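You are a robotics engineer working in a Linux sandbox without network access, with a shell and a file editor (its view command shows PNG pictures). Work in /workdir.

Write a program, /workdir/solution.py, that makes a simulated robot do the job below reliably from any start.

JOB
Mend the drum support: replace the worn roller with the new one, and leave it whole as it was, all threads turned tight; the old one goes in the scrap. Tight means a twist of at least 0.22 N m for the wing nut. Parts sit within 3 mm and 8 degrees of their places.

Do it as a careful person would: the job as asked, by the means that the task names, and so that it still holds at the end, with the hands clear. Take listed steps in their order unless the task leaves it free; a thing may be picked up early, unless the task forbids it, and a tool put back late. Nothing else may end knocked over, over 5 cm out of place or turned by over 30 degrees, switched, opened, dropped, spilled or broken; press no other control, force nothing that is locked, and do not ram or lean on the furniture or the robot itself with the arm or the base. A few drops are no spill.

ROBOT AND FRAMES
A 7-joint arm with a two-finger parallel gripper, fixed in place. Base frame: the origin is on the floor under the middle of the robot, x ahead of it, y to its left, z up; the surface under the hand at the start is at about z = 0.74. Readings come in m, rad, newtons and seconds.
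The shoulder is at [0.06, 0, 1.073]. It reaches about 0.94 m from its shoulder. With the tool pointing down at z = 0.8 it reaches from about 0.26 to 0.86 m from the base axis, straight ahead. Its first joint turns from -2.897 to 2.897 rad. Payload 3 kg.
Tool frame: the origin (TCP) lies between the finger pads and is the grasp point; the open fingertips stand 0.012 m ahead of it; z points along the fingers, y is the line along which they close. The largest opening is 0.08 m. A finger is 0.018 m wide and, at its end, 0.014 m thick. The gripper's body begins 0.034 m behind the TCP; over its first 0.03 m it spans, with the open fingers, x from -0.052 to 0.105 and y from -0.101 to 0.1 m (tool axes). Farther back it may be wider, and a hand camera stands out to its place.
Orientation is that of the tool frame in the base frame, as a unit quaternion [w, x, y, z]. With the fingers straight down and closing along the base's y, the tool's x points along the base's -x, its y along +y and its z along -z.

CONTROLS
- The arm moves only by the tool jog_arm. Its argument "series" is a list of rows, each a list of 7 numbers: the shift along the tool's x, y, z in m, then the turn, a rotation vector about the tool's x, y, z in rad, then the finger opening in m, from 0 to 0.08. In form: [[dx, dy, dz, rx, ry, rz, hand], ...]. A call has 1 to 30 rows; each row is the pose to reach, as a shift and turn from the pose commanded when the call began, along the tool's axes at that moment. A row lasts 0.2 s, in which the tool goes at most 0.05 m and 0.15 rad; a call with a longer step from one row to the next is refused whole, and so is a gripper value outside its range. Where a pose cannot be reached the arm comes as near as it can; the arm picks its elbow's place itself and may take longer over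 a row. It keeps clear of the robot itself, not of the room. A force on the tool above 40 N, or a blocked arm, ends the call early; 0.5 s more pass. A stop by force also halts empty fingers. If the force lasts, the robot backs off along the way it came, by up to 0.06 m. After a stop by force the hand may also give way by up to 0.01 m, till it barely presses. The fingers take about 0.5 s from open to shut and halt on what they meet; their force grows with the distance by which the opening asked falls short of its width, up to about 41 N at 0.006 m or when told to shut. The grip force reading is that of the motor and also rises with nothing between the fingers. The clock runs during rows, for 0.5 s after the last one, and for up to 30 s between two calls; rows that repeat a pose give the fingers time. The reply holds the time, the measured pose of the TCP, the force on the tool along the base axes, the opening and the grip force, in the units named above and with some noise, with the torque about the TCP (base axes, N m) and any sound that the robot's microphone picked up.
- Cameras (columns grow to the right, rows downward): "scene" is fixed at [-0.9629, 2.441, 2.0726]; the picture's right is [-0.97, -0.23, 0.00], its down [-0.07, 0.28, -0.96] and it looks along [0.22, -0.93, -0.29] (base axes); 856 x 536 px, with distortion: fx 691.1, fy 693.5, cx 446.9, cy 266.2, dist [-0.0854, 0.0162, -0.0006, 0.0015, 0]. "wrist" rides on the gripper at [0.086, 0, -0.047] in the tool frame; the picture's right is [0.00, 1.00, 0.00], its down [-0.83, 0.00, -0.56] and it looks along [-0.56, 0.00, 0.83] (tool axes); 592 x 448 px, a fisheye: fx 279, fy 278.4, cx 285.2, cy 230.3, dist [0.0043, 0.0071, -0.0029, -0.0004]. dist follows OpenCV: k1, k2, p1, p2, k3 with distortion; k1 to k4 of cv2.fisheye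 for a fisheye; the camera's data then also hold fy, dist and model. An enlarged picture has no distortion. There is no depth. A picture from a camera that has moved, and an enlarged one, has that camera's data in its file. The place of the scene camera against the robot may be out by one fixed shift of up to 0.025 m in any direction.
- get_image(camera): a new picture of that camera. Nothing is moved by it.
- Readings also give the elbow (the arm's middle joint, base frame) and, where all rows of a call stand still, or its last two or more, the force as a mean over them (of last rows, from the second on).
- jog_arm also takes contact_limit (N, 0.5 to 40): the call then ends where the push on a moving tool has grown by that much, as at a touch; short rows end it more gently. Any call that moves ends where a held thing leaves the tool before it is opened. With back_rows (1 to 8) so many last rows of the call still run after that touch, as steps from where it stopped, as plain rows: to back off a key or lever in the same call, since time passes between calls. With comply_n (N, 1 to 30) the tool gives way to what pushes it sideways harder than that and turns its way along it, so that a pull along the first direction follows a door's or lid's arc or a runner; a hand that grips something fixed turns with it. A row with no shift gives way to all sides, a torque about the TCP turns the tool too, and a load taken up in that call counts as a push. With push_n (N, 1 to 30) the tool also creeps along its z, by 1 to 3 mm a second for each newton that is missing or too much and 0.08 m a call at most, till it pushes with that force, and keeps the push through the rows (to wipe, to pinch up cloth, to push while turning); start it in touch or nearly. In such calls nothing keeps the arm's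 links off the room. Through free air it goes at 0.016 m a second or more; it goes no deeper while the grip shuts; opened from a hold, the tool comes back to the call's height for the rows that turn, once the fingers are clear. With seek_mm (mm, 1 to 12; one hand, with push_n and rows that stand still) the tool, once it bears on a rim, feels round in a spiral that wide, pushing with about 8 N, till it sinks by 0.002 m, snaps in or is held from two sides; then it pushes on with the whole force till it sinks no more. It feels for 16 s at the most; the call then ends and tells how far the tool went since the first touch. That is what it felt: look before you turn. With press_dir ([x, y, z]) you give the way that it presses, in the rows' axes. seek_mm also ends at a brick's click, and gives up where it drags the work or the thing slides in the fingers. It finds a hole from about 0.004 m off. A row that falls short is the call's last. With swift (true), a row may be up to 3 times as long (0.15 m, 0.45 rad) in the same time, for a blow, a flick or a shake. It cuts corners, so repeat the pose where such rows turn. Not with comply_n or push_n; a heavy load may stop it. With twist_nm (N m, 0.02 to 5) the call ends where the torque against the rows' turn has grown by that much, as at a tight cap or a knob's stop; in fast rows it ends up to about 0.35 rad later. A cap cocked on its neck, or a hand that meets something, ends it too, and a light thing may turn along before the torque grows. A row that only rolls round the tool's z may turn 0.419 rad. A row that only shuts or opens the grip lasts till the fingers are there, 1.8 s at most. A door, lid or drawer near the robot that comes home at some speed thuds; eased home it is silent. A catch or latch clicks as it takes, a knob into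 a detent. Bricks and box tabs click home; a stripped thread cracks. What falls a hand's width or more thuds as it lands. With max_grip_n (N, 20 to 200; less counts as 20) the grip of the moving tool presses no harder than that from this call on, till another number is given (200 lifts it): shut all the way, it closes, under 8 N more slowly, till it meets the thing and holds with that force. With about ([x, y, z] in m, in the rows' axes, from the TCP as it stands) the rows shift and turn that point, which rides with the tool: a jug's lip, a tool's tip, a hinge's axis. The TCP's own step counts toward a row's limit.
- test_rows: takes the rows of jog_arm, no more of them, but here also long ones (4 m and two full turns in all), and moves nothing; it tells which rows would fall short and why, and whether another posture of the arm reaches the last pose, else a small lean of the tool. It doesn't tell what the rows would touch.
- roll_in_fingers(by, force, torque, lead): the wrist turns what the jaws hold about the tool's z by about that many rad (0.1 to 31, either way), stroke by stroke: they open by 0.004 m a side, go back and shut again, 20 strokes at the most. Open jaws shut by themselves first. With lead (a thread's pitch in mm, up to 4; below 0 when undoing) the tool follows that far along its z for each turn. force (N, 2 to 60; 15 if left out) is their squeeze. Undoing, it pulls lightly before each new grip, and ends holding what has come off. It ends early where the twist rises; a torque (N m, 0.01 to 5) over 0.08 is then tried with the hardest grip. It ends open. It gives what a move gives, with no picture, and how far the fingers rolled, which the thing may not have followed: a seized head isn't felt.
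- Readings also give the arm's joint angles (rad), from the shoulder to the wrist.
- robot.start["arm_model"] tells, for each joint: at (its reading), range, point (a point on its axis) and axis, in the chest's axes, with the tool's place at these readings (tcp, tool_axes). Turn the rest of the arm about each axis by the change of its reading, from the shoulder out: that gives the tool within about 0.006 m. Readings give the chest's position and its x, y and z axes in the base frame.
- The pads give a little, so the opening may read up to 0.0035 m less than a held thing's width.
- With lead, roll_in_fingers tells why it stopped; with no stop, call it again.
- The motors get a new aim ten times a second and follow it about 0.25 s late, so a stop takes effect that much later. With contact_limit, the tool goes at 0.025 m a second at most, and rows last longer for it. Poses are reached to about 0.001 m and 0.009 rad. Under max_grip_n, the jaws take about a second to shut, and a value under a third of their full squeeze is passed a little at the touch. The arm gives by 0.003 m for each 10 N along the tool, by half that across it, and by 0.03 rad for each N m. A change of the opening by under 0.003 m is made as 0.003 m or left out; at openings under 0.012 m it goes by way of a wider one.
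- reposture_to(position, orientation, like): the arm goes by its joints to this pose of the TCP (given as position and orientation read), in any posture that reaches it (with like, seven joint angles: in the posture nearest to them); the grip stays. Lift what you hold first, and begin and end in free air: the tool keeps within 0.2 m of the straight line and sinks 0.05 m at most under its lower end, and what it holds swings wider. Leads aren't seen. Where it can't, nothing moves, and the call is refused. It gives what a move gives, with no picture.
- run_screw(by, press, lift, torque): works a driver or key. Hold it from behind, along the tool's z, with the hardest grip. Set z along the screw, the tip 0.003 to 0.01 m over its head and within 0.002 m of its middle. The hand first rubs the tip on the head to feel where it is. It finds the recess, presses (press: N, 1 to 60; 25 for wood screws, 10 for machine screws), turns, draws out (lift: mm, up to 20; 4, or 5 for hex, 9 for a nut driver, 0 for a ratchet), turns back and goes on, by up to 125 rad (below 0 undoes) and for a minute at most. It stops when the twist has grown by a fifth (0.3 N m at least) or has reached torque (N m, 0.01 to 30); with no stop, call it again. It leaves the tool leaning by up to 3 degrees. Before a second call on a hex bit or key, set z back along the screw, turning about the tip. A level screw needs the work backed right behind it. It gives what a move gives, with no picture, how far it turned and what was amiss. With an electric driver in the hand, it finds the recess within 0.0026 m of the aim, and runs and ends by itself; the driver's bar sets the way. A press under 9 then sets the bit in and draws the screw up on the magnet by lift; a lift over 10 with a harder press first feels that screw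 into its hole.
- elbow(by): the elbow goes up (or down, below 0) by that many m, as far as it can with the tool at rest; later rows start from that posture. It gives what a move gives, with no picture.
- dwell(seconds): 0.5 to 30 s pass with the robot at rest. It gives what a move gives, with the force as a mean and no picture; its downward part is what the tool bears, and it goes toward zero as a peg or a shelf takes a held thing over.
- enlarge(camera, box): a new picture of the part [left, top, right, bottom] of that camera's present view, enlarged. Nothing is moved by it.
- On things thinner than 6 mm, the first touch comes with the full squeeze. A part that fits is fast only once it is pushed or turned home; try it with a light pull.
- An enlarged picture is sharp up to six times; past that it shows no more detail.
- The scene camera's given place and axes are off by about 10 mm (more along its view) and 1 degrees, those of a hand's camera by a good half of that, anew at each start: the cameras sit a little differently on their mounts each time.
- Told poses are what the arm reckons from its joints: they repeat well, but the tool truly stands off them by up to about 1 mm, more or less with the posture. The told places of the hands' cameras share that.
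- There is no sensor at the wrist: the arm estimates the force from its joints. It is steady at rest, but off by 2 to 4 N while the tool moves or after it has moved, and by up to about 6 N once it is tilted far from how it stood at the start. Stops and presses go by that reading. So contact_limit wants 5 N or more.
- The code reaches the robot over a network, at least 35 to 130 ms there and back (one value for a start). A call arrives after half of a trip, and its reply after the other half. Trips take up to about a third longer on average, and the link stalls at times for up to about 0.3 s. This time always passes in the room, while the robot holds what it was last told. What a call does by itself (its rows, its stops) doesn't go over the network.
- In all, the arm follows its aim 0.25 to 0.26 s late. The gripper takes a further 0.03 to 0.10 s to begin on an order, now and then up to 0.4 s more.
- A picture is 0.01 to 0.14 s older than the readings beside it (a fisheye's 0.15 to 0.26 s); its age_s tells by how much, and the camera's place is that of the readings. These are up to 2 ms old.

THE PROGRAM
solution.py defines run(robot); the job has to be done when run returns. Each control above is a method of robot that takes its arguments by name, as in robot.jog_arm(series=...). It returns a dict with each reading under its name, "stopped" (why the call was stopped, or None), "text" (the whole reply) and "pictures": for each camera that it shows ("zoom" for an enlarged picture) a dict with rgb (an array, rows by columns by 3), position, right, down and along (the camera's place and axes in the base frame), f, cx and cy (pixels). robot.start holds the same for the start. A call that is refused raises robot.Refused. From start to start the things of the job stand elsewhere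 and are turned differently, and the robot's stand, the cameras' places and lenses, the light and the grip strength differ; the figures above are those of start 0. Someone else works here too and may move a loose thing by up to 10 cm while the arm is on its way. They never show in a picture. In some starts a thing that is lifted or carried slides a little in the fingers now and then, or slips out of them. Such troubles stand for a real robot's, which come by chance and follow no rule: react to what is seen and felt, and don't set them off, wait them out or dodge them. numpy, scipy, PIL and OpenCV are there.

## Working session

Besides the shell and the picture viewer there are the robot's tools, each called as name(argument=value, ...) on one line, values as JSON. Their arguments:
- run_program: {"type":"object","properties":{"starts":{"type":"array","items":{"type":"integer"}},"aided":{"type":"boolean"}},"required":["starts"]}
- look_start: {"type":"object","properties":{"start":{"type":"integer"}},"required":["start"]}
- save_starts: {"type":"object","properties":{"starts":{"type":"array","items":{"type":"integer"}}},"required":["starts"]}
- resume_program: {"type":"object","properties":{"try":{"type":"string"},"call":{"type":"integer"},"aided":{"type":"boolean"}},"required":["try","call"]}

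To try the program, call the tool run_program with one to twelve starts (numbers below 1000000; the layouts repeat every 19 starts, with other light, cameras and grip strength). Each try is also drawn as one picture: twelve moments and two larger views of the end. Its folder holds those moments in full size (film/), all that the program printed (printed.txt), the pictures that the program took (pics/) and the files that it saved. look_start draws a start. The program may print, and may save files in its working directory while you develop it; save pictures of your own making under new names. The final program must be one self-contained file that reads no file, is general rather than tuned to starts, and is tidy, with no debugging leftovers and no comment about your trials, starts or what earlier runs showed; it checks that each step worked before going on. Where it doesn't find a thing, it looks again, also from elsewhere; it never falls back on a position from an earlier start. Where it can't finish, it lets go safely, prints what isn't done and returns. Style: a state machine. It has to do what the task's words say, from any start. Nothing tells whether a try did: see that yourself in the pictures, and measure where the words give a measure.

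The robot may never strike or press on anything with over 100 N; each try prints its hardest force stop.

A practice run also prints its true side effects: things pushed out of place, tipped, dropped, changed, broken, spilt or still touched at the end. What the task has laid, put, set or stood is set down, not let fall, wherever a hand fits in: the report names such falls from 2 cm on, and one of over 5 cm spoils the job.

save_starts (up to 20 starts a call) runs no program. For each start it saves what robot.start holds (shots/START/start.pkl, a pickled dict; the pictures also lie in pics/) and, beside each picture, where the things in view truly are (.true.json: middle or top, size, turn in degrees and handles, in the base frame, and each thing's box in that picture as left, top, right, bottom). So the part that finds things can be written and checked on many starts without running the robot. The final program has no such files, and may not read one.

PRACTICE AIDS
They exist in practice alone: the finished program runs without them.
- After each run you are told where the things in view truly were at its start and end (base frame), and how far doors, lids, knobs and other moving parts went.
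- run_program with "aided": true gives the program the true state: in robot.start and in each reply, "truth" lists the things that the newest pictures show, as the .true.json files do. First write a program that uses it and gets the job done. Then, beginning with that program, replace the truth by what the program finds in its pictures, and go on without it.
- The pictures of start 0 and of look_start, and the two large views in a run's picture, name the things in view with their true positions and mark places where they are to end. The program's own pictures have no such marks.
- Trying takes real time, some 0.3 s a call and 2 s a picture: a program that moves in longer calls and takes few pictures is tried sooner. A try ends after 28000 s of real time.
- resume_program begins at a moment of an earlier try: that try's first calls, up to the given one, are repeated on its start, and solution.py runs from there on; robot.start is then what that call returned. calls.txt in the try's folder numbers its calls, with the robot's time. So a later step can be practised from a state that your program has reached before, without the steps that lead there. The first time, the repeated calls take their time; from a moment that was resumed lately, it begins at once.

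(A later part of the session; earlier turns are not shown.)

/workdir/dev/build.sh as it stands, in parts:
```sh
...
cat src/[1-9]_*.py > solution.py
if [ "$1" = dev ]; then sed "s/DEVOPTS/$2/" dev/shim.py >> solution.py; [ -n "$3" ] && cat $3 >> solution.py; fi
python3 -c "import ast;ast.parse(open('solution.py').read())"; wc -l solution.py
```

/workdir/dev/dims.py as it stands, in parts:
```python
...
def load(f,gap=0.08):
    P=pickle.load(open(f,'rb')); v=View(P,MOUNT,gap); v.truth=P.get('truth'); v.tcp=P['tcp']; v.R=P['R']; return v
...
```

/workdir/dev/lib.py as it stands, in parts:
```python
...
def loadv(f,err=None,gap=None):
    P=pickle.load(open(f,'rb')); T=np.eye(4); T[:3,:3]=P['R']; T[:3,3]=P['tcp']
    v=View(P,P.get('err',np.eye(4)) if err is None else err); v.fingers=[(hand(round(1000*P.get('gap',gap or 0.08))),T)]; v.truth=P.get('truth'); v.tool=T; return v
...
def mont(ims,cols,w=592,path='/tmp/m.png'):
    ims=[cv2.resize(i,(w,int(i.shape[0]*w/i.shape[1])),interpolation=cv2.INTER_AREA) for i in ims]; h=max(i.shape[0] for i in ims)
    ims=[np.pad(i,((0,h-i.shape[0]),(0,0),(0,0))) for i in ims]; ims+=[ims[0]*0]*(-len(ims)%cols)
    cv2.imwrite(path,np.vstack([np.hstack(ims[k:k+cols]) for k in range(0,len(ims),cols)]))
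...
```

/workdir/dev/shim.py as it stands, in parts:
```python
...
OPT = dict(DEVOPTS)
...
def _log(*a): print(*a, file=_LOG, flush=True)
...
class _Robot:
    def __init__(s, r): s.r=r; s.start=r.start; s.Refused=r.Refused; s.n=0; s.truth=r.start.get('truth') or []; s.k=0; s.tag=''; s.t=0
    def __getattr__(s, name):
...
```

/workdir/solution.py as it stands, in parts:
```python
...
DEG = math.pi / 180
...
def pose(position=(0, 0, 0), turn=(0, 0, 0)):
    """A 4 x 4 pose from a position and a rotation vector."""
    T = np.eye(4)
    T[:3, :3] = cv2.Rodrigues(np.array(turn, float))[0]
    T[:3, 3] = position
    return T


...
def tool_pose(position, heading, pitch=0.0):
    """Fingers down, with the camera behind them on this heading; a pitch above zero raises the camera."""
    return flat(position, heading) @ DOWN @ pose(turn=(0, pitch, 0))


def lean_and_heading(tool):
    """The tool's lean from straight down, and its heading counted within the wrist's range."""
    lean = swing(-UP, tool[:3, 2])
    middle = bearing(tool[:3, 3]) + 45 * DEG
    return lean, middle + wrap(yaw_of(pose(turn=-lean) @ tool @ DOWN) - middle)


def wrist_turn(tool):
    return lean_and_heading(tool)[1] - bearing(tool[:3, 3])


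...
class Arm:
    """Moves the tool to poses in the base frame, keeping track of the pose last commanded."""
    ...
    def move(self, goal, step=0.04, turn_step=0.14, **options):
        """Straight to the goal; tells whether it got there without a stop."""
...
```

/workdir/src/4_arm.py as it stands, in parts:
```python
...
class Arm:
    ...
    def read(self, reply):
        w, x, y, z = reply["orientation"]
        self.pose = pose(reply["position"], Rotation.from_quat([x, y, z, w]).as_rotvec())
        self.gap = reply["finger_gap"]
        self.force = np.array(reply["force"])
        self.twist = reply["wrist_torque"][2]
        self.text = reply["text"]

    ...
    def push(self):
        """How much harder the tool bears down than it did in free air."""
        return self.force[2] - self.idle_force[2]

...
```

run_program(starts=[26,35,36,18,41], aided=true)

```text
start 26: the program ran to its end; ended at 931 s after 626 calls; force stops 0; side effects: none; picture: runs/018_start26/film.png
truly, at the start (base frame, m): roller middle [0.66, 0.13, 0.764], turned -90.0 degrees; shaft brace middle [0.685, 0.13, 0.795], turned -90.0 degrees; roller middle [0.74, -0.193, 0.752], turned -155.0 degrees; shaft brace middle [0.685, -0.03, 0.795], turned -90.0 degrees; triangle clip middle [0.663, 0.13, 0.78], turned -90.0 degrees; wing nut middle [0.66, 0.13, 0.805], turned -90.0 degrees; triangle clip middle [0.663, -0.03, 0.78], turned -90.0 degrees; wing nut middle [0.66, -0.03, 0.805], turned -90.0 degrees; worn roller middle [0.66, -0.03, 0.764], turned -90.0 degrees; scrap top [0.66, 0.33, 0.744], turned -90.0 degrees; leaflet middle [0.93, 0.007, 0.873], turned -86.0 degrees; scrap tray middle [0.66, 0.33, 0.754], turned -90.0 degrees
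truly, at the end (base frame, m): roller middle [0.66, 0.13, 0.764], turned -90.0 degrees; shaft brace middle [0.685, 0.13, 0.795], turned -90.0 degrees; roller middle [0.66, -0.03, 0.764], turned -139.0 degrees; shaft brace middle [0.685, -0.031, 0.795], turned -90.0 degrees; triangle clip middle [0.663, 0.13, 0.78], turned -90.0 degrees; wing nut middle [0.66, 0.13, 0.805], turned -90.0 degrees; worn roller middle [0.659, 0.329, 0.756], turned -45.0 degrees; scrap top [0.66, 0.33, 0.744], turned -90.0 degrees; scrap tray middle [0.66, 0.33, 0.754], turned -90.0 degrees
wing nut: it has slipped out of the fingers
wing nut: it has slipped out of the fingers
wing nut: it has slipped out of the fingers
The new roller is fitted and made fast; the worn one is in the scrap tray.
calls 626 pics 107 t 931.4

start 35: the program ran to its end; ended at 3346 s after 2038 calls; force stops 0; side effects: none; picture: runs/018_start35/film.png
truly, at the start (base frame, m): roller middle [0.71, -0.02, 0.764], turned -90.0 degrees; shaft brace middle [0.735, -0.02, 0.795], turned -90.0 degrees; roller middle [0.564, -0.307, 0.752], turned -97.0 degrees; shaft brace middle [0.735, -0.18, 0.795], turned -90.0 degrees; triangle clip middle [0.713, -0.02, 0.78], turned -90.0 degrees; wing nut middle [0.71, -0.02, 0.805], turned -90.0 degrees; triangle clip middle [0.713, -0.18, 0.78], turned -90.0 degrees; wing nut middle [0.71, -0.18, 0.805], turned -90.0 degrees; worn roller middle [0.71, -0.18, 0.764], turned -90.0 degrees; scrap top [0.71, 0.18, 0.744], turned -90.0 degrees
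truly, at the end (base frame, m): roller middle [0.71, -0.02, 0.764], turned -90.0 degrees; shaft brace middle [0.735, -0.02, 0.795], turned -90.0 degrees; roller middle [0.71, -0.18, 0.764], turned -82.0 degrees; shaft brace middle [0.735, -0.18, 0.795], turned -90.0 degrees; triangle clip middle [0.713, -0.02, 0.78], turned -90.0 degrees; wing nut middle [0.71, -0.02, 0.805], turned -90.0 degrees; triangle clip middle [0.713, -0.18, 0.78], turned -90.0 degrees; wing nut middle [0.673, -0.183, 0.753], turned 85.0 degrees; worn roller middle [0.707, 0.18, 0.756], turned -75.0 degrees; scrap top [0.711, 0.18, 0.744], turned -90.0 degrees; scrap tray middle [0.711, 0.18, 0.754], turned -90.0 degrees
wing nut: it has slipped out of the fingers
wing nut: it has slipped out of the fingers
wing nut: it has slipped out of the fingers
wing nut: the fingers have not closed on it properly
wing nut: the fingers have landed on something
wing nut: the fingers have not closed on it properly
wing nut: the fingers have not closed on it properly
wing nut: the fingers have not closed on it properly
wing nut: it is not where it was
Stopped, as the hand cannot get at the wing nut. Not done: fitting the wing nut; scrapping the worn roller
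calls 2038 pics 628 t 3345.9

start 36: the program ran to its end; ended at 302 s after 200 calls; force stops 0; side effects: none; picture: runs/018_start36/film.png
truly, at the start (base frame, m): roller middle [0.66, 0.13, 0.764], turned -90.0 degrees; shaft brace middle [0.685, 0.13, 0.795], turned -90.0 degrees; roller middle [0.536, -0.084, 0.752], turned 44.0 degrees; shaft brace middle [0.685, -0.03, 0.795], turned -90.0 degrees; triangle clip middle [0.663, 0.13, 0.78], turned -90.0 degrees; wing nut middle [0.66, 0.13, 0.805], turned -90.0 degrees; triangle clip middle [0.663, -0.03, 0.78], turned -90.0 degrees; wing nut middle [0.66, -0.03, 0.805], turned -90.0 degrees; worn roller middle [0.66, -0.03, 0.764], turned -90.0 degrees; scrap top [0.66, 0.33, 0.744], turned -90.0 degrees
truly, at the end (base frame, m): roller middle [0.66, 0.13, 0.764], turned -90.0 degrees; shaft brace middle [0.685, 0.13, 0.795], turned -90.0 degrees; roller middle [0.536, -0.084, 0.752], turned 44.0 degrees; shaft brace middle [0.685, -0.03, 0.795], turned -90.0 degrees; triangle clip middle [0.663, 0.13, 0.78], turned -90.0 degrees; wing nut middle [0.66, 0.13, 0.805], turned -90.0 degrees; triangle clip middle [0.663, -0.03, 0.78], turned -90.0 degrees; wing nut middle [0.636, -0.001, 0.75], turned -140.0 degrees; worn roller middle [0.66, -0.03, 0.764], turned -88.0 degrees; scrap top [0.66, 0.33, 0.744], turned -90.0 degrees; leaflet middle [0.885, 0.13, 0.873], turned -96.0 degrees
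wing nut: it has slipped out of the fingers
Stopped, as the hand cannot get at the wing nut. Not done: taking off the wing nut; taking off the brace; taking off the clip; scrapping the worn roller; fitting the new roller; fitting the clip; fitting the brace; fitting the wing nut; scrapping the worn roller
calls 200 pics 44 t 302.1

start 18: the program ran to its end; ended at 990 s after 655 calls; force stops 2, the hardest at 50 N; side effects: none; picture: runs/018_start18/film.png
truly, at the start (base frame, m): roller middle [0.516, 0.559, 0.764], turned -45.0 degrees; shaft brace middle [0.534, 0.576, 0.795], turned -45.0 degrees; roller middle [0.506, 0.33, 0.752], turned 20.0 degrees; shaft brace middle [0.647, 0.463, 0.795], turned -45.0 degrees; triangle clip middle [0.518, 0.56, 0.78], turned -45.0 degrees; wing nut middle [0.516, 0.559, 0.805], turned -45.0 degrees; triangle clip middle [0.631, 0.447, 0.78], turned -45.0 degrees; wing nut middle [0.629, 0.445, 0.805], turned -45.0 degrees; worn roller middle [0.629, 0.445, 0.764], turned -45.0 degrees; scrap top [0.375, 0.7, 0.744], turned -45.0 degrees; scrap tray middle [0.375, 0.7, 0.754], turned -45.0 degrees
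truly, at the end (base frame, m): roller middle [0.516, 0.559, 0.764], turned -45.0 degrees; shaft brace middle [0.534, 0.576, 0.795], turned -45.0 degrees; roller middle [0.629, 0.446, 0.764], turned 61.0 degrees; shaft brace middle [0.647, 0.464, 0.795], turned -45.0 degrees; triangle clip middle [0.518, 0.56, 0.78], turned -45.0 degrees; wing nut middle [0.516, 0.559, 0.805], turned -45.0 degrees; worn roller middle [0.374, 0.698, 0.756], turned -45.0 degrees; scrap top [0.375, 0.7, 0.744], turned -45.0 degrees; scrap tray middle [0.375, 0.7, 0.754], turned -45.0 degrees; leaflet middle [0.752, 0.745, 0.873], turned -51.0 degrees
wing nut: the arm has met something
wing nut: the arm has met something
wing nut: it has slipped out of the fingers
new roller: it is not where it was
wing nut: it has slipped out of the fingers
wing nut: it has slipped out of the fingers
The new roller is fitted and made fast; the worn one is in the scrap tray.
calls 655 pics 118 t 990.2

start 41: the program ran to its end; ended at 308 s after 220 calls; force stops 0; side effects: none; picture: runs/018_start41/film.png
truly, at the start (base frame, m): roller middle [0.41, 0.594, 0.764], turned -45.0 degrees; shaft brace middle [0.428, 0.612, 0.795], turned -45.0 degrees; roller middle [0.675, 0.437, 0.752], turned -168.0 degrees; shaft brace middle [0.541, 0.499, 0.795], turned -45.0 degrees; triangle clip middle [0.412, 0.596, 0.78], turned -45.0 degrees; wing nut middle [0.41, 0.594, 0.805], turned -45.0 degrees; triangle clip middle [0.525, 0.483, 0.78], turned -45.0 degrees; wing nut middle [0.523, 0.481, 0.805], turned -45.0 degrees; worn roller middle [0.523, 0.481, 0.764], turned -45.0 degrees; scrap top [0.269, 0.735, 0.744], turned -45.0 degrees
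truly, at the end (base frame, m): roller middle [0.41, 0.594, 0.764], turned -45.0 degrees; shaft brace middle [0.428, 0.612, 0.795], turned -45.0 degrees; roller middle [0.675, 0.437, 0.752], turned -168.0 degrees; shaft brace middle [0.541, 0.498, 0.795], turned -46.0 degrees; triangle clip middle [0.412, 0.596, 0.78], turned -45.0 degrees; wing nut middle [0.41, 0.594, 0.805], turned -45.0 degrees; triangle clip middle [0.525, 0.483, 0.78], turned -45.0 degrees; wing nut middle [0.518, 0.439, 0.75], turned 96.0 degrees; worn roller middle [0.523, 0.481, 0.764], turned -44.0 degrees; scrap top [0.269, 0.735, 0.744], turned -45.0 degrees
wing nut: it has slipped out of the fingers
Stopped, as the hand cannot get at the wing nut. Not done: taking off the wing nut; taking off the brace; taking off the clip; scrapping the worn roller; fitting the new roller; fitting the clip; fitting the brace; fitting the wing nut; scrapping the worn roller
calls 220 pics 50 t 307.8
```

```bash
cd /workdir; cat > dev/tr.sh <<'E'
#!/bin/bash
# condensed trace: dev/tr.sh run [from-pattern] [lines]
awk -v p="${2:-INJECTED|MISHAP}" '$0~p{n=1} n' runs/$1/trace.txt | grep -v "pic \|match\|^      q\|contact_limit.*changed by\|twist_nm.*  \[\] $\|contact_limit.*  \[\] $" | sed 's/ push.*//; s/ t[0-9.]* p/ p/; s/  */ /g' | cut -c1-${W:-135} | head -${3:-60}
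E
chmod +x dev/tr.sh; dev/tr.sh 018_start26 "" 48; echo ======; dev/tr.sh 018_start18 "MISHAP" 12; grep -B3 "MISHAP the arm" runs/018_start18/trace.txt | cut -c1-170
```

```text
INJECTED DROP at [0.5207, -0.0317, 0.8294]
MISHAP it has slipped out of the fingers
check_wing call 148 p[ 0.5207 -0.0317 0.8294] gap0.0331
 round [ 0.558 -0.04 ] 0.045
 confirm wing nut [ 0.5477 -0.0315 0.7511] yaw-105 tilt0.4 e[-0.3 0.5 -0.9] dyaw0.0 ttilt0
next_step_brace call 164 p[0.5174 0.038 1.0739] gap0.0331
check_brace call 166 p[0.5164 0.0383 1.073 ] gap0.0331
 confirm brace [ 0.6849 -0.0292 0.7946] yaw-180 tilt0.3 e[-0.1 0.8 -0.4] dyaw0.2 ttilt0
pick_brace call 172 p[ 0.685 -0.0225 0.8755] gap0.0331
 held 0.026 True pitch 0 level 0 gap 0.025
lift_brace call 178 p[ 0.685 -0.0304 0.8058] gap0.025
park_brace call 179 p[ 0.685 -0.0301 0.8255] gap0.025
 grip [-0.3 0.6 1.1] [ 0.3 -0.1 0.2] brace [0.5198 0.0515 0.7682] yaw6 tilt0.8 e[-0.2 0.5 0.2] dyaw0.1 ttilt0
 #186 {'contact_limit': 6} p[0.5196, 0.0492, 0.7561] F[0.3, -0.2, 1.4] T0.24 gap0.025 stopped in row 11: the force on the tool changed 
release_brace call 187 p[0.5197 0.0493 0.756 ] gap0.025
check_brace call 189 p[0.5192 0.0495 0.7853] gap0.036
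 confirm brace [0.5203 0.0499 0.7441] yaw-174 tilt0.8 e[ 0.3 0.9 -0.9] dyaw0.2 ttilt0
next_step_clip call 195 p[0.5196 0.0567 0.8497] gap0.036
check_clip call 198 p[0.5171 0.0378 1.0727] gap0.036
 confirm clip [ 0.6583 -0.0269 0.7804] yaw120 tilt0.6 e[-4.7 3.1 0.4] dyaw0.2 ttilt0
pick_clip call 204 p[ 0.6591 -0.0211 0.861 ] gap0.036
 held 0.032 True pitch 0 level 0 gap 0.0305
lift_clip call 209 p[ 0.6588 -0.0316 0.7914] gap0.0305
 #210 {} p[0.6583, -0.0319, 0.8112] F[0.4, 1.2, 0.6] T0.07 gap0.0305 ['heard: pop'] 
park_clip call 210 p[ 0.6583 -0.0319 0.8112] gap0.0305
 grip [0.2 0.4 0.1] [0.2 1.9 0.3] clip [ 0.5204 -0.1096 0.7688] yaw16 tilt1.8 e[ 0.4 1.4 -0.2] dyaw-0.5 ttilt0
 #216 {'contact_limit': 6} p[0.5164, -0.1139, 0.7552] F[0.1, 0.5, 1.8] T0.03 gap0.0305 stopped in row 10: the force on the tool changed
release_clip call 217 p[ 0.517 -0.1134 0.7551] gap0.0305
check_clip call 219 p[ 0.5162 -0.1132 0.7846] gap0.0415
 confirm clip [ 0.5158 -0.1085 0.743 ] yaw137 tilt0.9 e[-4.2 1.5 -1. ] dyaw-0.5 ttilt0
next_step_worn call 226 p[ 0.5181 -0.1026 0.8499] gap0.0415
check_worn call 226 p[ 0.5181 -0.1026 0.8499] gap0.0415
 confirm worn roller [ 0.6601 -0.0295 0.7633] yaw1 tilt0.7 e[ 0.1 0.5 -0.7] dyaw-0.0 ttilt0
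pick_worn call 232 p[ 0.6611 -0.0232 0.8501] gap0.0415
 held 0.058 True pitch 0 level 0 gap 0.0569
lift_worn call 238 p[ 0.6597 -0.0299 0.7779] gap0.0569
scrap_worn call 239 p[ 0.6595 -0.0296 0.7971] gap0.0569
 #248 {'contact_limit': 6} p[0.6582, 0.3295, 0.77] F[0.3, -0.6, 2.0] T0.04 gap0.0569 stopped in row 11: the force on the tool changed b
release_worn call 249 p[0.6583 0.3294 0.77 ] gap0.0569
check_worn call 251 p[0.6581 0.3297 0.7997] gap0.0677
 confirm worn roller [0.6588 0.3296 0.7554] yaw46 tilt0.5 e[-0.2 0.6 -0.6] dyaw0.3 ttilt0
next_step_new call 258 p[0.6556 0.3348 0.8507] gap0.0677
check_new call 258 p[0.6556 0.3348 0.8507] gap0.0677
 confirm new roller [ 0.7403 -0.1927 0.7511] yaw-1 tilt0.1 e[ 0.3 0.3 -0.9] dyaw0.3 ttilt0
pick_new call 264 p[ 0.742 -0.1859 0.8496] gap0.0677
 held 0.058 True pitch 0 level 0 gap 0.0566
lift_new call 271 p[ 0.7392 -0.1923 0.7648] gap0.0566
seat_new call 272 p[ 0.7395 -0.1928 0.7854] gap0.0566
======
MISHAP the arm has met something
check_wing call 94 p[0.6171 0.4594 0.8137] gap0.0497
 confirm wing nut [0.6291 0.4462 0.8061] yaw-134 tilt0.0 e[ 0.1 1.2 -0.9] dyaw0.3 ttilt0
pick_wing call 101 p[0.6239 0.4512 0.8859] gap0.0497
 held 0.013 True pitch 0 level 0 gap 0.0115
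unscrew_wing call 106 p[0.629 0.4465 0.8136] gap0.0115
 #115 {} p[0.626, 0.4508, 0.8137] F[-1.7, -0.8, 2.6] T0.07 gap0.0497 stopped in row 3: the force on the tool passed its [] 
MISHAP the arm has met something
check_wing call 116 p[0.626 0.4508 0.8138] gap0.0497
 confirm wing nut [0.6291 0.4462 0.8071] yaw-133 tilt0.3 e[ 0.1 1.2 -0.9] dyaw0.1 ttilt0
pick_wing call 123 p[0.6239 0.4517 0.8871] gap0.0497
 held 0.013 True pitch 0 level 0 gap 0.0115
  held 0.013 True pitch 0 level 0 gap 0.0112
unscrew_wing call 78 t114.6 p[0.6287 0.4466 0.814 ] gap0.0112 push-1.0
      #93 {} p[0.6173, 0.4593, 0.8139] F[-2.4, 3.0, -0.1] T0.06 gap0.0493 stopped in row 2: the force on the tool passed its [] 
MISHAP the arm has met something
--
  held 0.013 True pitch 0 level 0 gap 0.0115
unscrew_wing call 106 t159.4 p[0.629  0.4465 0.8136] gap0.0115 push-0.5
      #115 {} p[0.626, 0.4508, 0.8137] F[-1.7, -0.8, 2.6] T0.07 gap0.0497 stopped in row 3: the force on the tool passed its [] 
MISHAP the arm has met something
```

```bash
cd /workdir && for s in 36 41; do dev/tr.sh 018_start$s "^lift_wing" 14; echo; done; dev/tr.sh 018_start35 "INJECTED" 2000 | awk '/INJECTED/{n++} n>=3' | grep -v round | head -42; python3 - <<'E'
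exec(open('dev/lib.py').read())
ims=[]
for s in (36,41):
    fs=sorted(glob.glob(f'runs/018_start{s}/*.pkl'))
    ims+=[pickle.load(open(f,'rb'))['rgb'][...,::-1] for f in fs[-3:-1]]
fs=sorted(glob.glob(f'runs/018_start35/*.pkl'))
ims+=[pickle.load(open(f,'rb'))['rgb'][...,::-1] for f in fs[-3:-1]]
mont(ims[::2]+ims[1::2],3,400)
E
```

```text
lift_wing call 145 p[ 0.6606 -0.0301 0.8181] gap0.0121
park_wing call 146 p[ 0.661 -0.0302 0.8382] gap0.0121
INJECTED DROP at [0.5968, -0.0029, 0.8343]
MISHAP it has slipped out of the fingers
check_wing call 149 p[ 0.5969 -0.003 0.8343] gap0.0329
 round [ 0.636 -0.01 ] 0.045
 confirm ('NONE', array([ 0.671, -0.017, 0.805]))
 round [0.74 0.034] 0.045
 confirm wing nut [0.747 0.0242 0.7479] yaw-17 tilt106.4 e[111. 25.2 -2.1] dyaw33.1 ttilt94
 round [ 0.738 -0.082] 0.045
 confirm ('NONE', array([ 0.748, -0.081, 0.752]))
 confirm wing nut [ 0.7482 -0.0487 0.7547] yaw1 tilt110.2 e[112.2 -47.7 4.7] dyaw51.0 ttilt94
 round [0.616 0.044] 0.045
 confirm wing nut [ 0.6364 -0.001 0.7498] yaw-155 tilt92.8 e[ 0.4 0. -0.2] dyaw75.4 ttilt94

lift_wing call 145 p[0.5241 0.4803 0.817 ] gap0.012
park_wing call 146 p[0.5239 0.4799 0.8373] gap0.012
INJECTED DROP at [0.4847, 0.43, 0.8334]
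MISHAP it has slipped out of the fingers
check_wing call 149 p[0.4847 0.43 0.8334] gap0.0331
 round [0.52 0.445] 0.045
 confirm ('NONE', array([0.547, 0.462, 0.797]))
 round [0.464 0.475] 0.045
 confirm ('NONE', array([0.464, 0.493, 0.749]))
 confirm wing nut [0.4829 0.502 0.7499] yaw30 tilt93.6 e[-35.1 63. -0.1] dyaw24.3 ttilt94
 round [0.478 0.643] 0.045
 round [0.328 0.715] 0.045
 round [0.37 0.573] 0.045
 confirm wing nut [0.4035 0.5284 0.7528] yaw45 tilt13.7 e[ -6.5 -65.6 -52.2] dyaw-0.5 ttilt0

INJECTED DROP at [0.7032, -0.1802, 0.8319]
MISHAP it has slipped out of the fingers
check_wing call 384 p[ 0.7032 -0.1802 0.8319] gap0.0329
 confirm wing nut [ 0.7101 -0.1936 0.7869] yaw-65 tilt102.8 e[ 37.1 -10.6 33.9] dyaw-60.2 ttilt127
 confirm wing nut [ 0.7058 -0.1988 0.7973] yaw-26 tilt100.5 e[ 32.8 -15.8 44.3] dyaw-20.6 ttilt127
 #412 {} p[0.7495, -0.3044, 0.8711] F[-0.4, -0.2, -2.9] T-0.1 gap0.0329 [] REACH
 #413 {} p[0.7511, -0.3033, 0.8715] F[-0.9, -1.2, -2.1] T-0.11 gap0.0329 [] REACH
 #415 {} p[0.7533, -0.3012, 0.8703] F[-0.1, 1.3, -1.5] T-0.04 gap0.0329 [] REACH
 #416 {} p[0.7552, -0.2983, 0.87] F[-0.4, 0.1, -1.5] T-0.12 gap0.0329 [] REACH
 #418 {} p[0.7594, -0.293, 0.8683] F[0.1, -0.8, -3.0] T-0.12 gap0.0329 [] REACH
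 #419 {} p[0.763, -0.2903, 0.8657] F[-0.6, -1.0, -1.1] T-0.18 gap0.0329 [] REACH
 #421 {} p[0.7653, -0.2872, 0.8647] F[-0.2, -0.6, -2.5] T-0.08 gap0.0329 [] REACH
 #422 {} p[0.7671, -0.2831, 0.8637] F[-0.5, 1.3, -2.6] T-0.03 gap0.0329 [] REACH
 confirm wing nut [ 0.9651 -0.3317 0.7499] yaw178 tilt91.2 e[ 292.1 -148.7 -3.1] dyaw3.2 ttilt127
 #424 {} p[0.7671, -0.2835, 0.8638] F[-0.5, 1.1, -2.6] T-0.03 gap0.0329 [] REACH
 #425 {} p[0.7671, -0.2835, 0.8638] F[-0.6, 1.0, -2.7] T-0.03 gap0.0329 [] REACH
 confirm ('NONE', array([ 0.922, -0.336, 0.743]))
 confirm wing nut [ 0.6951 -0.1354 0.7488] yaw-25 tilt98.3 e[22.1 47.6 -4.2] dyaw-19.9 ttilt127
 confirm wing nut [ 0.6989 -0.1229 0.7473] yaw-120 tilt99.0 e[25.9 60.1 -5.7] dyaw65.2 ttilt127
 confirm ('NONE', array([ 1.119, -0.311, 0.737]))
 confirm ('NONE', array([ 1.143, -0.306, 0.74 ]))
 confirm wing nut [ 0.709 -0.1926 0.7815] yaw-65 tilt102.9 e[36. -9.6 28.5] dyaw-60.1 ttilt127
 confirm wing nut [ 0.6916 -0.1882 0.7732] yaw7 tilt88.0 e[18.6 -5.2 20.2] dyaw12.0 ttilt127
 confirm wing nut [ 0.6588 -0.1509 0.7573] yaw180 tilt12.6 e[-14.2 32.1 4.3] dyaw4.6 ttilt127
 confirm wing nut [ 0.6581 -0.114 0.7534] yaw-179 tilt14.2 e[-14.9 69. 0.4] dyaw5.9 ttilt127
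 confirm ('NONE', array([ 0.744, -0.187, 0.751]))
 confirm wing nut [ 0.686 -0.1802 0.7552] yaw-127 tilt89.6 e[13. 2.8 2.2] dyaw57.5 ttilt127
 confirm ('NONE', array([ 0.714, -0.124, 0.763]))
 confirm wing nut [0.6599 0.0046 0.7481] yaw180 tilt11.5 e[-50.1 24.6 -56.9] dyaw-0.4 ttilt0
 confirm wing nut [0.6595 0.0212 0.7474] yaw-180 tilt9.7 e[-50.5 41.2 -57.6] dyaw0.4 ttilt0
 confirm wing nut [ 0.6578 -0.2278 0.7557] yaw179 tilt8.3 e[-15.2 -44.8 2.7] dyaw4.4 ttilt127
 #564 {} p[0.7821, -0.2576, 0.9274] F[-0.5, 1.0, -2.2] T0.05 gap0.0329 [] REACH
 #565 {} p[0.7821, -0.2574, 0.9274] F[-0.5, 0.9, -2.2] T0.05 gap0.0329 [] REACH
 #567 {} p[0.7828, -0.2577, 0.9237] F[-0.2, -0.3, -1.3] T-0.02 gap0.0329 [] REACH
 #568 {} p[0.7832, -0.2588, 0.9181] F[0.3, 1.0, -1.2] T0.05 gap0.0329 [] REACH
 confirm ('NONE', array([ 0.786, -0.291, 0.75 ]))
 #576 {} p[0.7006, -0.3483, 0.9232] F[0.1, -0.2, -1.5] T-0.01 gap0.0329 [] REACH
 #577 {} p[0.699, -0.3502, 0.9229] F[0.1, 0.5, -0.6] T-0.12 gap0.0329 [] REACH
 #588 {} p[0.5806, -0.4273, 0.927] F[-0.3, -0.2, -1.5] T-0.04 gap0.0329 [] REACH
 #589 {} p[0.5809, -0.4283, 0.9272] F[0.3, 0.2, -2.2] T-0.09 gap0.0329 [] REACH
 #591 {} p[0.5383, -0.4456, 0.927] F[0.8, 2.2, -3.5] T0.04 gap0.0329 [] REACH
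 #592 {} p[0.5213, -0.4508, 0.927] F[0.1, -0.2, -2.9] T-0.08 gap0.0329 [] REACH
```

View /tmp/m.png

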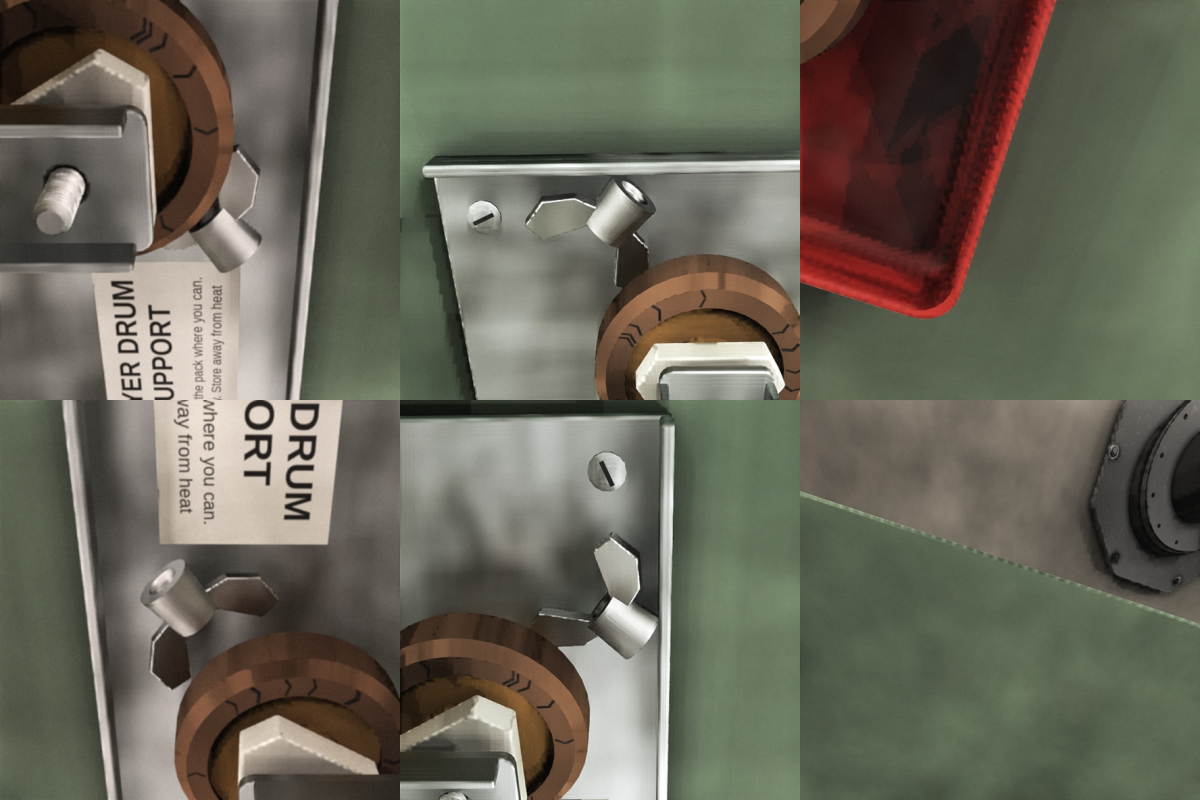

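```bash
cd /workdir && grep -c REACH runs/01[578]*/trace.txt | grep -v ":0"; cat src/[1-5]_*.py > solution.py; cat >> solution.py <<'E'
def run(robot):
    arm=Arm(robot); arm.opening=.033; print([ (k,robot.start[k]) for k in robot.start if 'joint' in k], arm.pose[:3,3], wrist_turn(arm.pose)/DEG)
    print([j['range'] for j in robot.start['arm_model']['joints']] if 'joints' in robot.start.get('arm_model',{}) else str(robot.start.get('arm_model'))[:600])
    r=robot.jog_arm(series=[[0,0,0,0,0,0,.033]]); print([(k,r[k]) for k in r if 'joint' in k or k=='elbow'])
    arm.move(tool_pose((.77,-.30,.87),lean_and_heading(arm.pose)[1])); print(arm.text[:700])
E
```

```text
runs/018_start35/trace.txt:55
```

resume_program(try="018_start35", call=412)

```text
start 35: the program ran to its end; ended at 640 s after 2 calls; force stops 0; side effects: none; picture: runs/019_start35/film.png
truly, at the start (base frame, m): roller middle [0.71, -0.02, 0.764], turned -90.0 degrees; shaft brace middle [0.735, -0.02, 0.795], turned -90.0 degrees; roller middle [0.564, -0.307, 0.752], turned -97.0 degrees; shaft brace middle [0.735, -0.18, 0.795], turned -90.0 degrees; triangle clip middle [0.713, -0.02, 0.78], turned -90.0 degrees; wing nut middle [0.71, -0.02, 0.805], turned -90.0 degrees; triangle clip middle [0.713, -0.18, 0.78], turned -90.0 degrees; wing nut middle [0.71, -0.18, 0.805], turned -90.0 degrees; worn roller middle [0.71, -0.18, 0.764], turned -90.0 degrees; scrap top [0.71, 0.18, 0.744], turned -90.0 degrees
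truly, at the end (base frame, m): roller middle [0.71, -0.02, 0.764], turned -90.0 degrees; shaft brace middle [0.735, -0.02, 0.795], turned -90.0 degrees; roller middle [0.71, -0.18, 0.764], turned -82.0 degrees; shaft brace middle [0.735, -0.18, 0.795], turned -90.0 degrees; triangle clip middle [0.713, -0.02, 0.78], turned -90.0 degrees; wing nut middle [0.71, -0.02, 0.805], turned -90.0 degrees; triangle clip middle [0.713, -0.18, 0.78], turned -90.0 degrees; wing nut middle [0.673, -0.183, 0.753], turned 85.0 degrees; worn roller middle [0.707, 0.18, 0.756], turned -75.0 degrees; scrap top [0.711, 0.18, 0.744], turned -90.0 degrees; leaflet middle [0.949, -0.031, 0.873], turned -73.0 degrees; felt seal carton middle [1.06, -0.56, 0.8], turned -94.0 degrees
[('joint angles', [-2.857, -1.545, 1.593, 1.171, 1.538, 1.555, -0.463]), ("joints allow a turn about the tool's z of", [2.443, -3.142])] [ 0.7495 -0.3044  0.8711] -0.4170532469953123
{'at': [-0.19722, -0.3824, -0.03037, 2.40908, -0.01152, 1.11631, -0.21974], 'range': [[-2.86234, 2.86234], [-1.72788, 1.72788], [-2.86234, 2.86234], [0.10472, 3.03687], [-2.86234, 2.86234], [-0.57596, 3.12414], [-3.64774, 2.07694]], 'point': [[0.06, 0.0, 0.0], [0.06, 0.0, 0.0], [-0.0556, 0.0231, 0.2932], [0.0189, 0.0057, 0.3239], [0.3906, -0.0785, 0.2289], [0.3906, -0.0785, 0.2289], [0.4763, -0.0976, 0.1218]], 'axis': [[0.0, 0.0, 1.0], [0.1959, 0.9806, 0.0], [-0.3659, 0.0731, 0.9278], [0.2235, 0.9746, 0.0113], [0.8762, -0.1958, -0.4403], [0.2186, 0.9758, 0.0011], [-0.0013, 0.0014, -1.0]], 'sli
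[('joint angles', [-2.855, -1.545, 1.593, 1.171, 1.538, 1.555, -0.463]), ('elbow', [0.386, 0.0101, 1.08]), ("joints allow a turn about the tool's z of", [2.443, -3.142])]
time_s: 640.3
position: [0.7511, -0.3036, 0.8717]
orientation: [0.001, 0.21, 0.978, -0.002]
force: [-0.5, -1.7, -2.9]
wrist_torque: [0.14, -0.17, -0.06]
finger_gap: 0.0329
gripper_force: 0.0
joint angles: [-2.859, -1.545, 1.593, 1.162, 1.536, 1.555, -0.457]
elbow: [0.386, 0.0091, 1.0799]
out of reach, approached as far as the arm can: row 1 (row 1: joint 1 at its end (1 is at the shoulder); short by 0.019 m and 0.0 rad)
joints allow a turn about the tool's z of: [2.443, -3.142]
chest position: [0.0002, -0.0002, 1.0728]
chest axes: [[1.0, 0.0, 0.0], [0.0, 1.0, 0.0], [0.0, 0.0, 1.0]]
```

```bash
cd /workdir && python3 - <<'E'
s=open('dev/shim.py').read()
s=s.replace("            else:\n                opts=","            else:\n                s.j=rep['joint angles']\n                if abs(s.j[2])>OPT.get('j3',.9) and abs(s.j[2])>s.j3+.15 or OPT.get('joints'): _log('  JOINTS',s.n,s.j,rep['position'],rep['elbow'])\n                s.j3=max(abs(s.j[2]),s.j3-.02)\n                opts=")
s=s.replace("s.tag=''; s.t=0","s.tag=''; s.t=0; s.j3=0; s.j=0")
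open('dev/shim.py','w').write(s)
E
python3 - <<'E'
import pickle,glob,json
print(open('/workdir/runs/018_start35/calls.txt').read()[:200])
import os; print(os.listdir('/workdir/runs/018_start35/pics')[:4]); f=sorted(glob.glob('/workdir/runs/018_start35/pics/*.json'))[0]; print(open(f).read()[:500])
E
grep -n "pic \|INJ\|^[a-z]" runs/018_start35/trace.txt | awk '/call 38[0-9]|call 39|call 40|call 41[0-2]/' | head -20; python3 - <<'E'
exec(open('/workdir/dev/lib.py').read())
for f in sorted(glob.glob('/workdir/runs/018_start35/*.pkl'))[78:92]:
    v=loadv(f); print(f[-20:],v.tool[:3,3].round(2),round(wrist_turn(v.tool)/DEG))
E
```

```text
1 2.2 s jog_arm
2 3.0 s jog_arm
3 3.6 s get_image
4 8.7 s jog_arm
5 10.3 s jog_arm
6 10.9 s get_image
7 13.4 s enlarge
8 15.2 s jog_arm
9 16.0 s jog_arm
10 16.6 s enlarge
11 20.0 s jog_arm
12 20.8 s j
['1115_zoom.png', '1919_zoom.png', '408_zoom.png', '624_zoom.json']
{"position": [0.073, -0.4869, 1.4756], "right": [0.4924, -0.8704, 0.0], "down": [-0.6531, -0.3695, -0.661], "along": [0.5753, 0.3255, -0.7504], "f": 502.3, "cx": 446.9, "cy": 266.2, "fy": 504.0, "dist": [-0.0854, 0.0162, -0.0006, 0.0015, 0], "model": "radial", "age_s": 0.062}
27:      pic 15 call 40
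301:seat_wing call 380 t584.9 p[ 0.6201 -0.1667  0.7783] gap0.0116 push-1.4
304:check_wing call 384 t591.6 p[ 0.7032 -0.1802  0.8319] gap0.0329 push0.3
305:      pic 77 call 388
307:      pic 78 call 391
310:      pic 79 call 394
313:      pic 80 call 397
314:      pic 81 call 400
317:      pic 82 call 402
320:      pic 83 call 405
321:      pic 84 call 408
325:      pic 85 call 411
5/079_check_wing.pkl [ 0.74 -0.21  0.89] 0
5/080_check_wing.pkl [ 0.71 -0.19  0.87] 90
5/081_check_wing.pkl [ 0.71 -0.2   0.87] -89
5/082_check_wing.pkl [ 0.74 -0.21  0.9 ] 0
5/083_check_wing.pkl [ 0.71 -0.19  0.88] 89
5/084_check_wing.pkl [ 0.71 -0.2   0.88] -90
5/085_check_wing.pkl [ 0.61 -0.35  0.87] 0
5/086_check_wing.pkl [ 0.75 -0.3   0.87] -1
5/087_check_wing.pkl [ 0.76 -0.3   0.87] 0
5/088_check_wing.pkl [ 0.76 -0.29  0.87] 16
5/089_check_wing.pkl [ 0.77 -0.28  0.86] 0
5/090_check_wing.pkl [ 0.77 -0.28  0.86] 0
5/091_check_wing.pkl [ 0.7  -0.13  0.87] 0
5/092_check_wing.pkl [ 0.71 -0.13  0.86] 0
```

```bash
cd /workdir && for s in 26 18 35; do echo == $s; grep "INJECTED\|held.*False\|confirm wing\|grip.*wing" runs/018_start$s/trace.txt | awk '/INJECTED/{n=1} n' | sed 's/  */ /g' | cut -c1-125 | head -17; done
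```

```text
== 26
INJECTED DROP at [0.5207, -0.0317, 0.8294]
 confirm wing nut [ 0.5477 -0.0315 0.7511] yaw-105 tilt0.4 e[-0.3 0.5 -0.9] dyaw0.0 ttilt0
 confirm wing nut [ 0.5476 -0.0314 0.7515] yaw-105 tilt0.5 e[-0.4 0.6 -0.5] dyaw-0.2 ttilt0
INJECTED DROP at [0.6138, -0.0301, 0.8321]
 confirm wing nut [ 0.5505 -0.0534 0.746 ] yaw141 tilt97.2 e[ 0.5 0.6 -0. ] dyaw61.4 ttilt94
 held 0.0356 False pitch 0 level 97 gap 0.0346
 grip [-0.1 0.4 2. ] [2.6 2.4 1.1] wing nut [ 0.4789 -0.0294 0.7773] yaw162 tilt40.0 e[ 0.9 0.6 -0.7] dyaw-4.0 ttilt39
 confirm wing nut [ 0.485 -0.0367 0.7523] yaw169 tilt36.4 e[17. -8.7 6.3] dyaw-10.9 ttilt94
 confirm wing nut [ 0.4689 -0.028 0.7456] yaw-69 tilt94.3 e[ 0.9 0. -0.4] dyaw-68.7 ttilt94
 held 0.0356 False pitch -20 level 74 gap 0.0348
 grip [-0.2 0.6 0.5] [-0.3 0.3 0.3] wing nut [ 0.4803 -0.0292 0.7767] yaw-173 tilt19.3 e[ 0.3 0.8 -0.3] dyaw1.3 ttilt19
 confirm wing nut [ 0.4862 -0.03 0.751 ] yaw-170 tilt23.0 e[ 1.2 1. -1. ] dyaw0.7 ttilt0
 confirm wing nut [ 0.4853 -0.0303 0.7514] yaw9 tilt0.3 e[ 0.3 0.7 -0.6] dyaw0.1 ttilt0
INJECTED DROP at [0.5553, -0.0307, 0.8322]
 confirm wing nut [ 0.5439 -0.0299 0.7518] yaw76 tilt0.5 e[ 0.9 1.1 -0.2] dyaw0.8 ttilt0
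 grip [ 1.4 0.7 -0.9] [-0.7 0.2 0. ] wing nut [ 0.6605 -0.0307 0.826 ] yaw28 tilt0.4 e[-0.5 -0.7 0. ] dyaw0.4 ttilt1
 confirm wing nut [ 0.6604 -0.0296 0.8047] yaw171 tilt0.4 e[ 0.4 0.4 -0.3] dyaw0.5 ttilt0
== 18
INJECTED DROP at [0.5853, 0.4401, 0.8358]
 confirm wing nut [0.5602 0.3998 0.7454] yaw-33 tilt93.7 e[ 0.2 0.8 -0.6] dyaw-70.6 ttilt94
 held 0.0356 False pitch -10 level 84 gap 0.0347
 grip [-0. -0.4 2.3] [-0.5 -1.4 0.4] wing nut [0.606 0.2867 0.7762] yaw-5 tilt30.2 e[-1. 0.7 -0.8] dyaw2.8 ttilt29
 confirm wing nut [0.6168 0.2841 0.7513] yaw175 tilt0.1 e[-0.2 0.1 -0.7] dyaw0.4 ttilt0
 confirm wing nut [0.617 0.284 0.7516] yaw-5 tilt0.3 e[-0. -0. -0.4] dyaw0.3 ttilt0
INJECTED DROP at [0.6222, 0.3574, 0.8313]
 confirm wing nut [0.6228 0.337 0.7518] yaw20 tilt0.1 e[-0.2 -0. -0.2] dyaw0.1 ttilt0
INJECTED DROP at [0.6274, 0.4186, 0.8323]
 confirm wing nut [0.5824 0.3631 0.7459] yaw128 tilt91.9 e[ 0.4 0.1 -0.1] dyaw-77.7 ttilt94
 held 0.0356 False pitch -10 level 82 gap 0.0347
 grip [-0.4 -0.5 2.4] [ 1.3 -2.9 0.5] wing nut [0.5084 0.3234 0.7757] yaw-87 tilt30.0 e[-0.6 -0.6 -1.3] dyaw3.0 ttilt30
 confirm wing nut [0.5098 0.3336 0.7515] yaw-88 tilt17.9 e[-0.2 0.6 -0.5] dyaw0.7 ttilt0
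 confirm wing nut [0.51 0.3334 0.7511] yaw91 tilt0.1 e[-0. 0.4 -0.9] dyaw0.2 ttilt0
 grip [ 0.5 -0.5 0.3] [0.1 0.8 0.4] wing nut [0.6297 0.4464 0.8248] yaw73 tilt0.6 e[ 0.7 0.4 -0.2] dyaw-0.3 ttilt0
 confirm wing nut [0.629 0.4462 0.8043] yaw37 tilt0.1 e[ 0. 1.2 -0.7] dyaw-0.2 ttilt0
== 35
INJECTED DROP at [0.5694, -0.1609, 0.8283]
 confirm wing nut [ 0.5905 -0.1638 0.7512] yaw-115 tilt0.3 e[-0.5 0.2 -0.8] dyaw0.1 ttilt0
 confirm wing nut [ 0.59 -0.1641 0.7514] yaw65 tilt0.1 e[-1. -0.1 -0.6] dyaw0.2 ttilt0
INJECTED DROP at [0.6295, -0.1691, 0.8314]
 confirm wing nut [ 0.6202 -0.1674 0.7511] yaw-80 tilt0.3 e[-0.8 -0.4 -0.9] dyaw0.4 ttilt0
INJECTED DROP at [0.7032, -0.1802, 0.8319]
 confirm wing nut [ 0.7101 -0.1936 0.7869] yaw-65 tilt102.8 e[ 37.1 -10.6 33.9] dyaw-60.2 ttilt127
 confirm wing nut [ 0.7058 -0.1988 0.7973] yaw-26 tilt100.5 e[ 32.8 -15.8 44.3] dyaw-20.6 ttilt127
 confirm wing nut [ 0.9651 -0.3317 0.7499] yaw178 tilt91.2 e[ 292.1 -148.7 -3.1] dyaw3.2 ttilt127
 confirm wing nut [ 0.6951 -0.1354 0.7488] yaw-25 tilt98.3 e[22.1 47.6 -4.2] dyaw-19.9 ttilt127
 confirm wing nut [ 0.6989 -0.1229 0.7473] yaw-120 tilt99.0 e[25.9 60.1 -5.7] dyaw65.2 ttilt127
 confirm wing nut [ 0.709 -0.1926 0.7815] yaw-65 tilt102.9 e[36. -9.6 28.5] dyaw-60.1 ttilt127
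 confirm wing nut [ 0.6916 -0.1882 0.7732] yaw7 tilt88.0 e[18.6 -5.2 20.2] dyaw12.0 ttilt127
 confirm wing nut [ 0.6588 -0.1509 0.7573] yaw180 tilt12.6 e[-14.2 32.1 4.3] dyaw4.6 ttilt127
 confirm wing nut [ 0.6581 -0.114 0.7534] yaw-179 tilt14.2 e[-14.9 69. 0.4] dyaw5.9 ttilt127
 confirm wing nut [ 0.686 -0.1802 0.7552] yaw-127 tilt89.6 e[13. 2.8 2.2] dyaw57.5 ttilt127
 confirm wing nut [0.6599 0.0046 0.7481] yaw180 tilt11.5 e[-50.1 24.6 -56.9] dyaw-0.4 ttilt0
```

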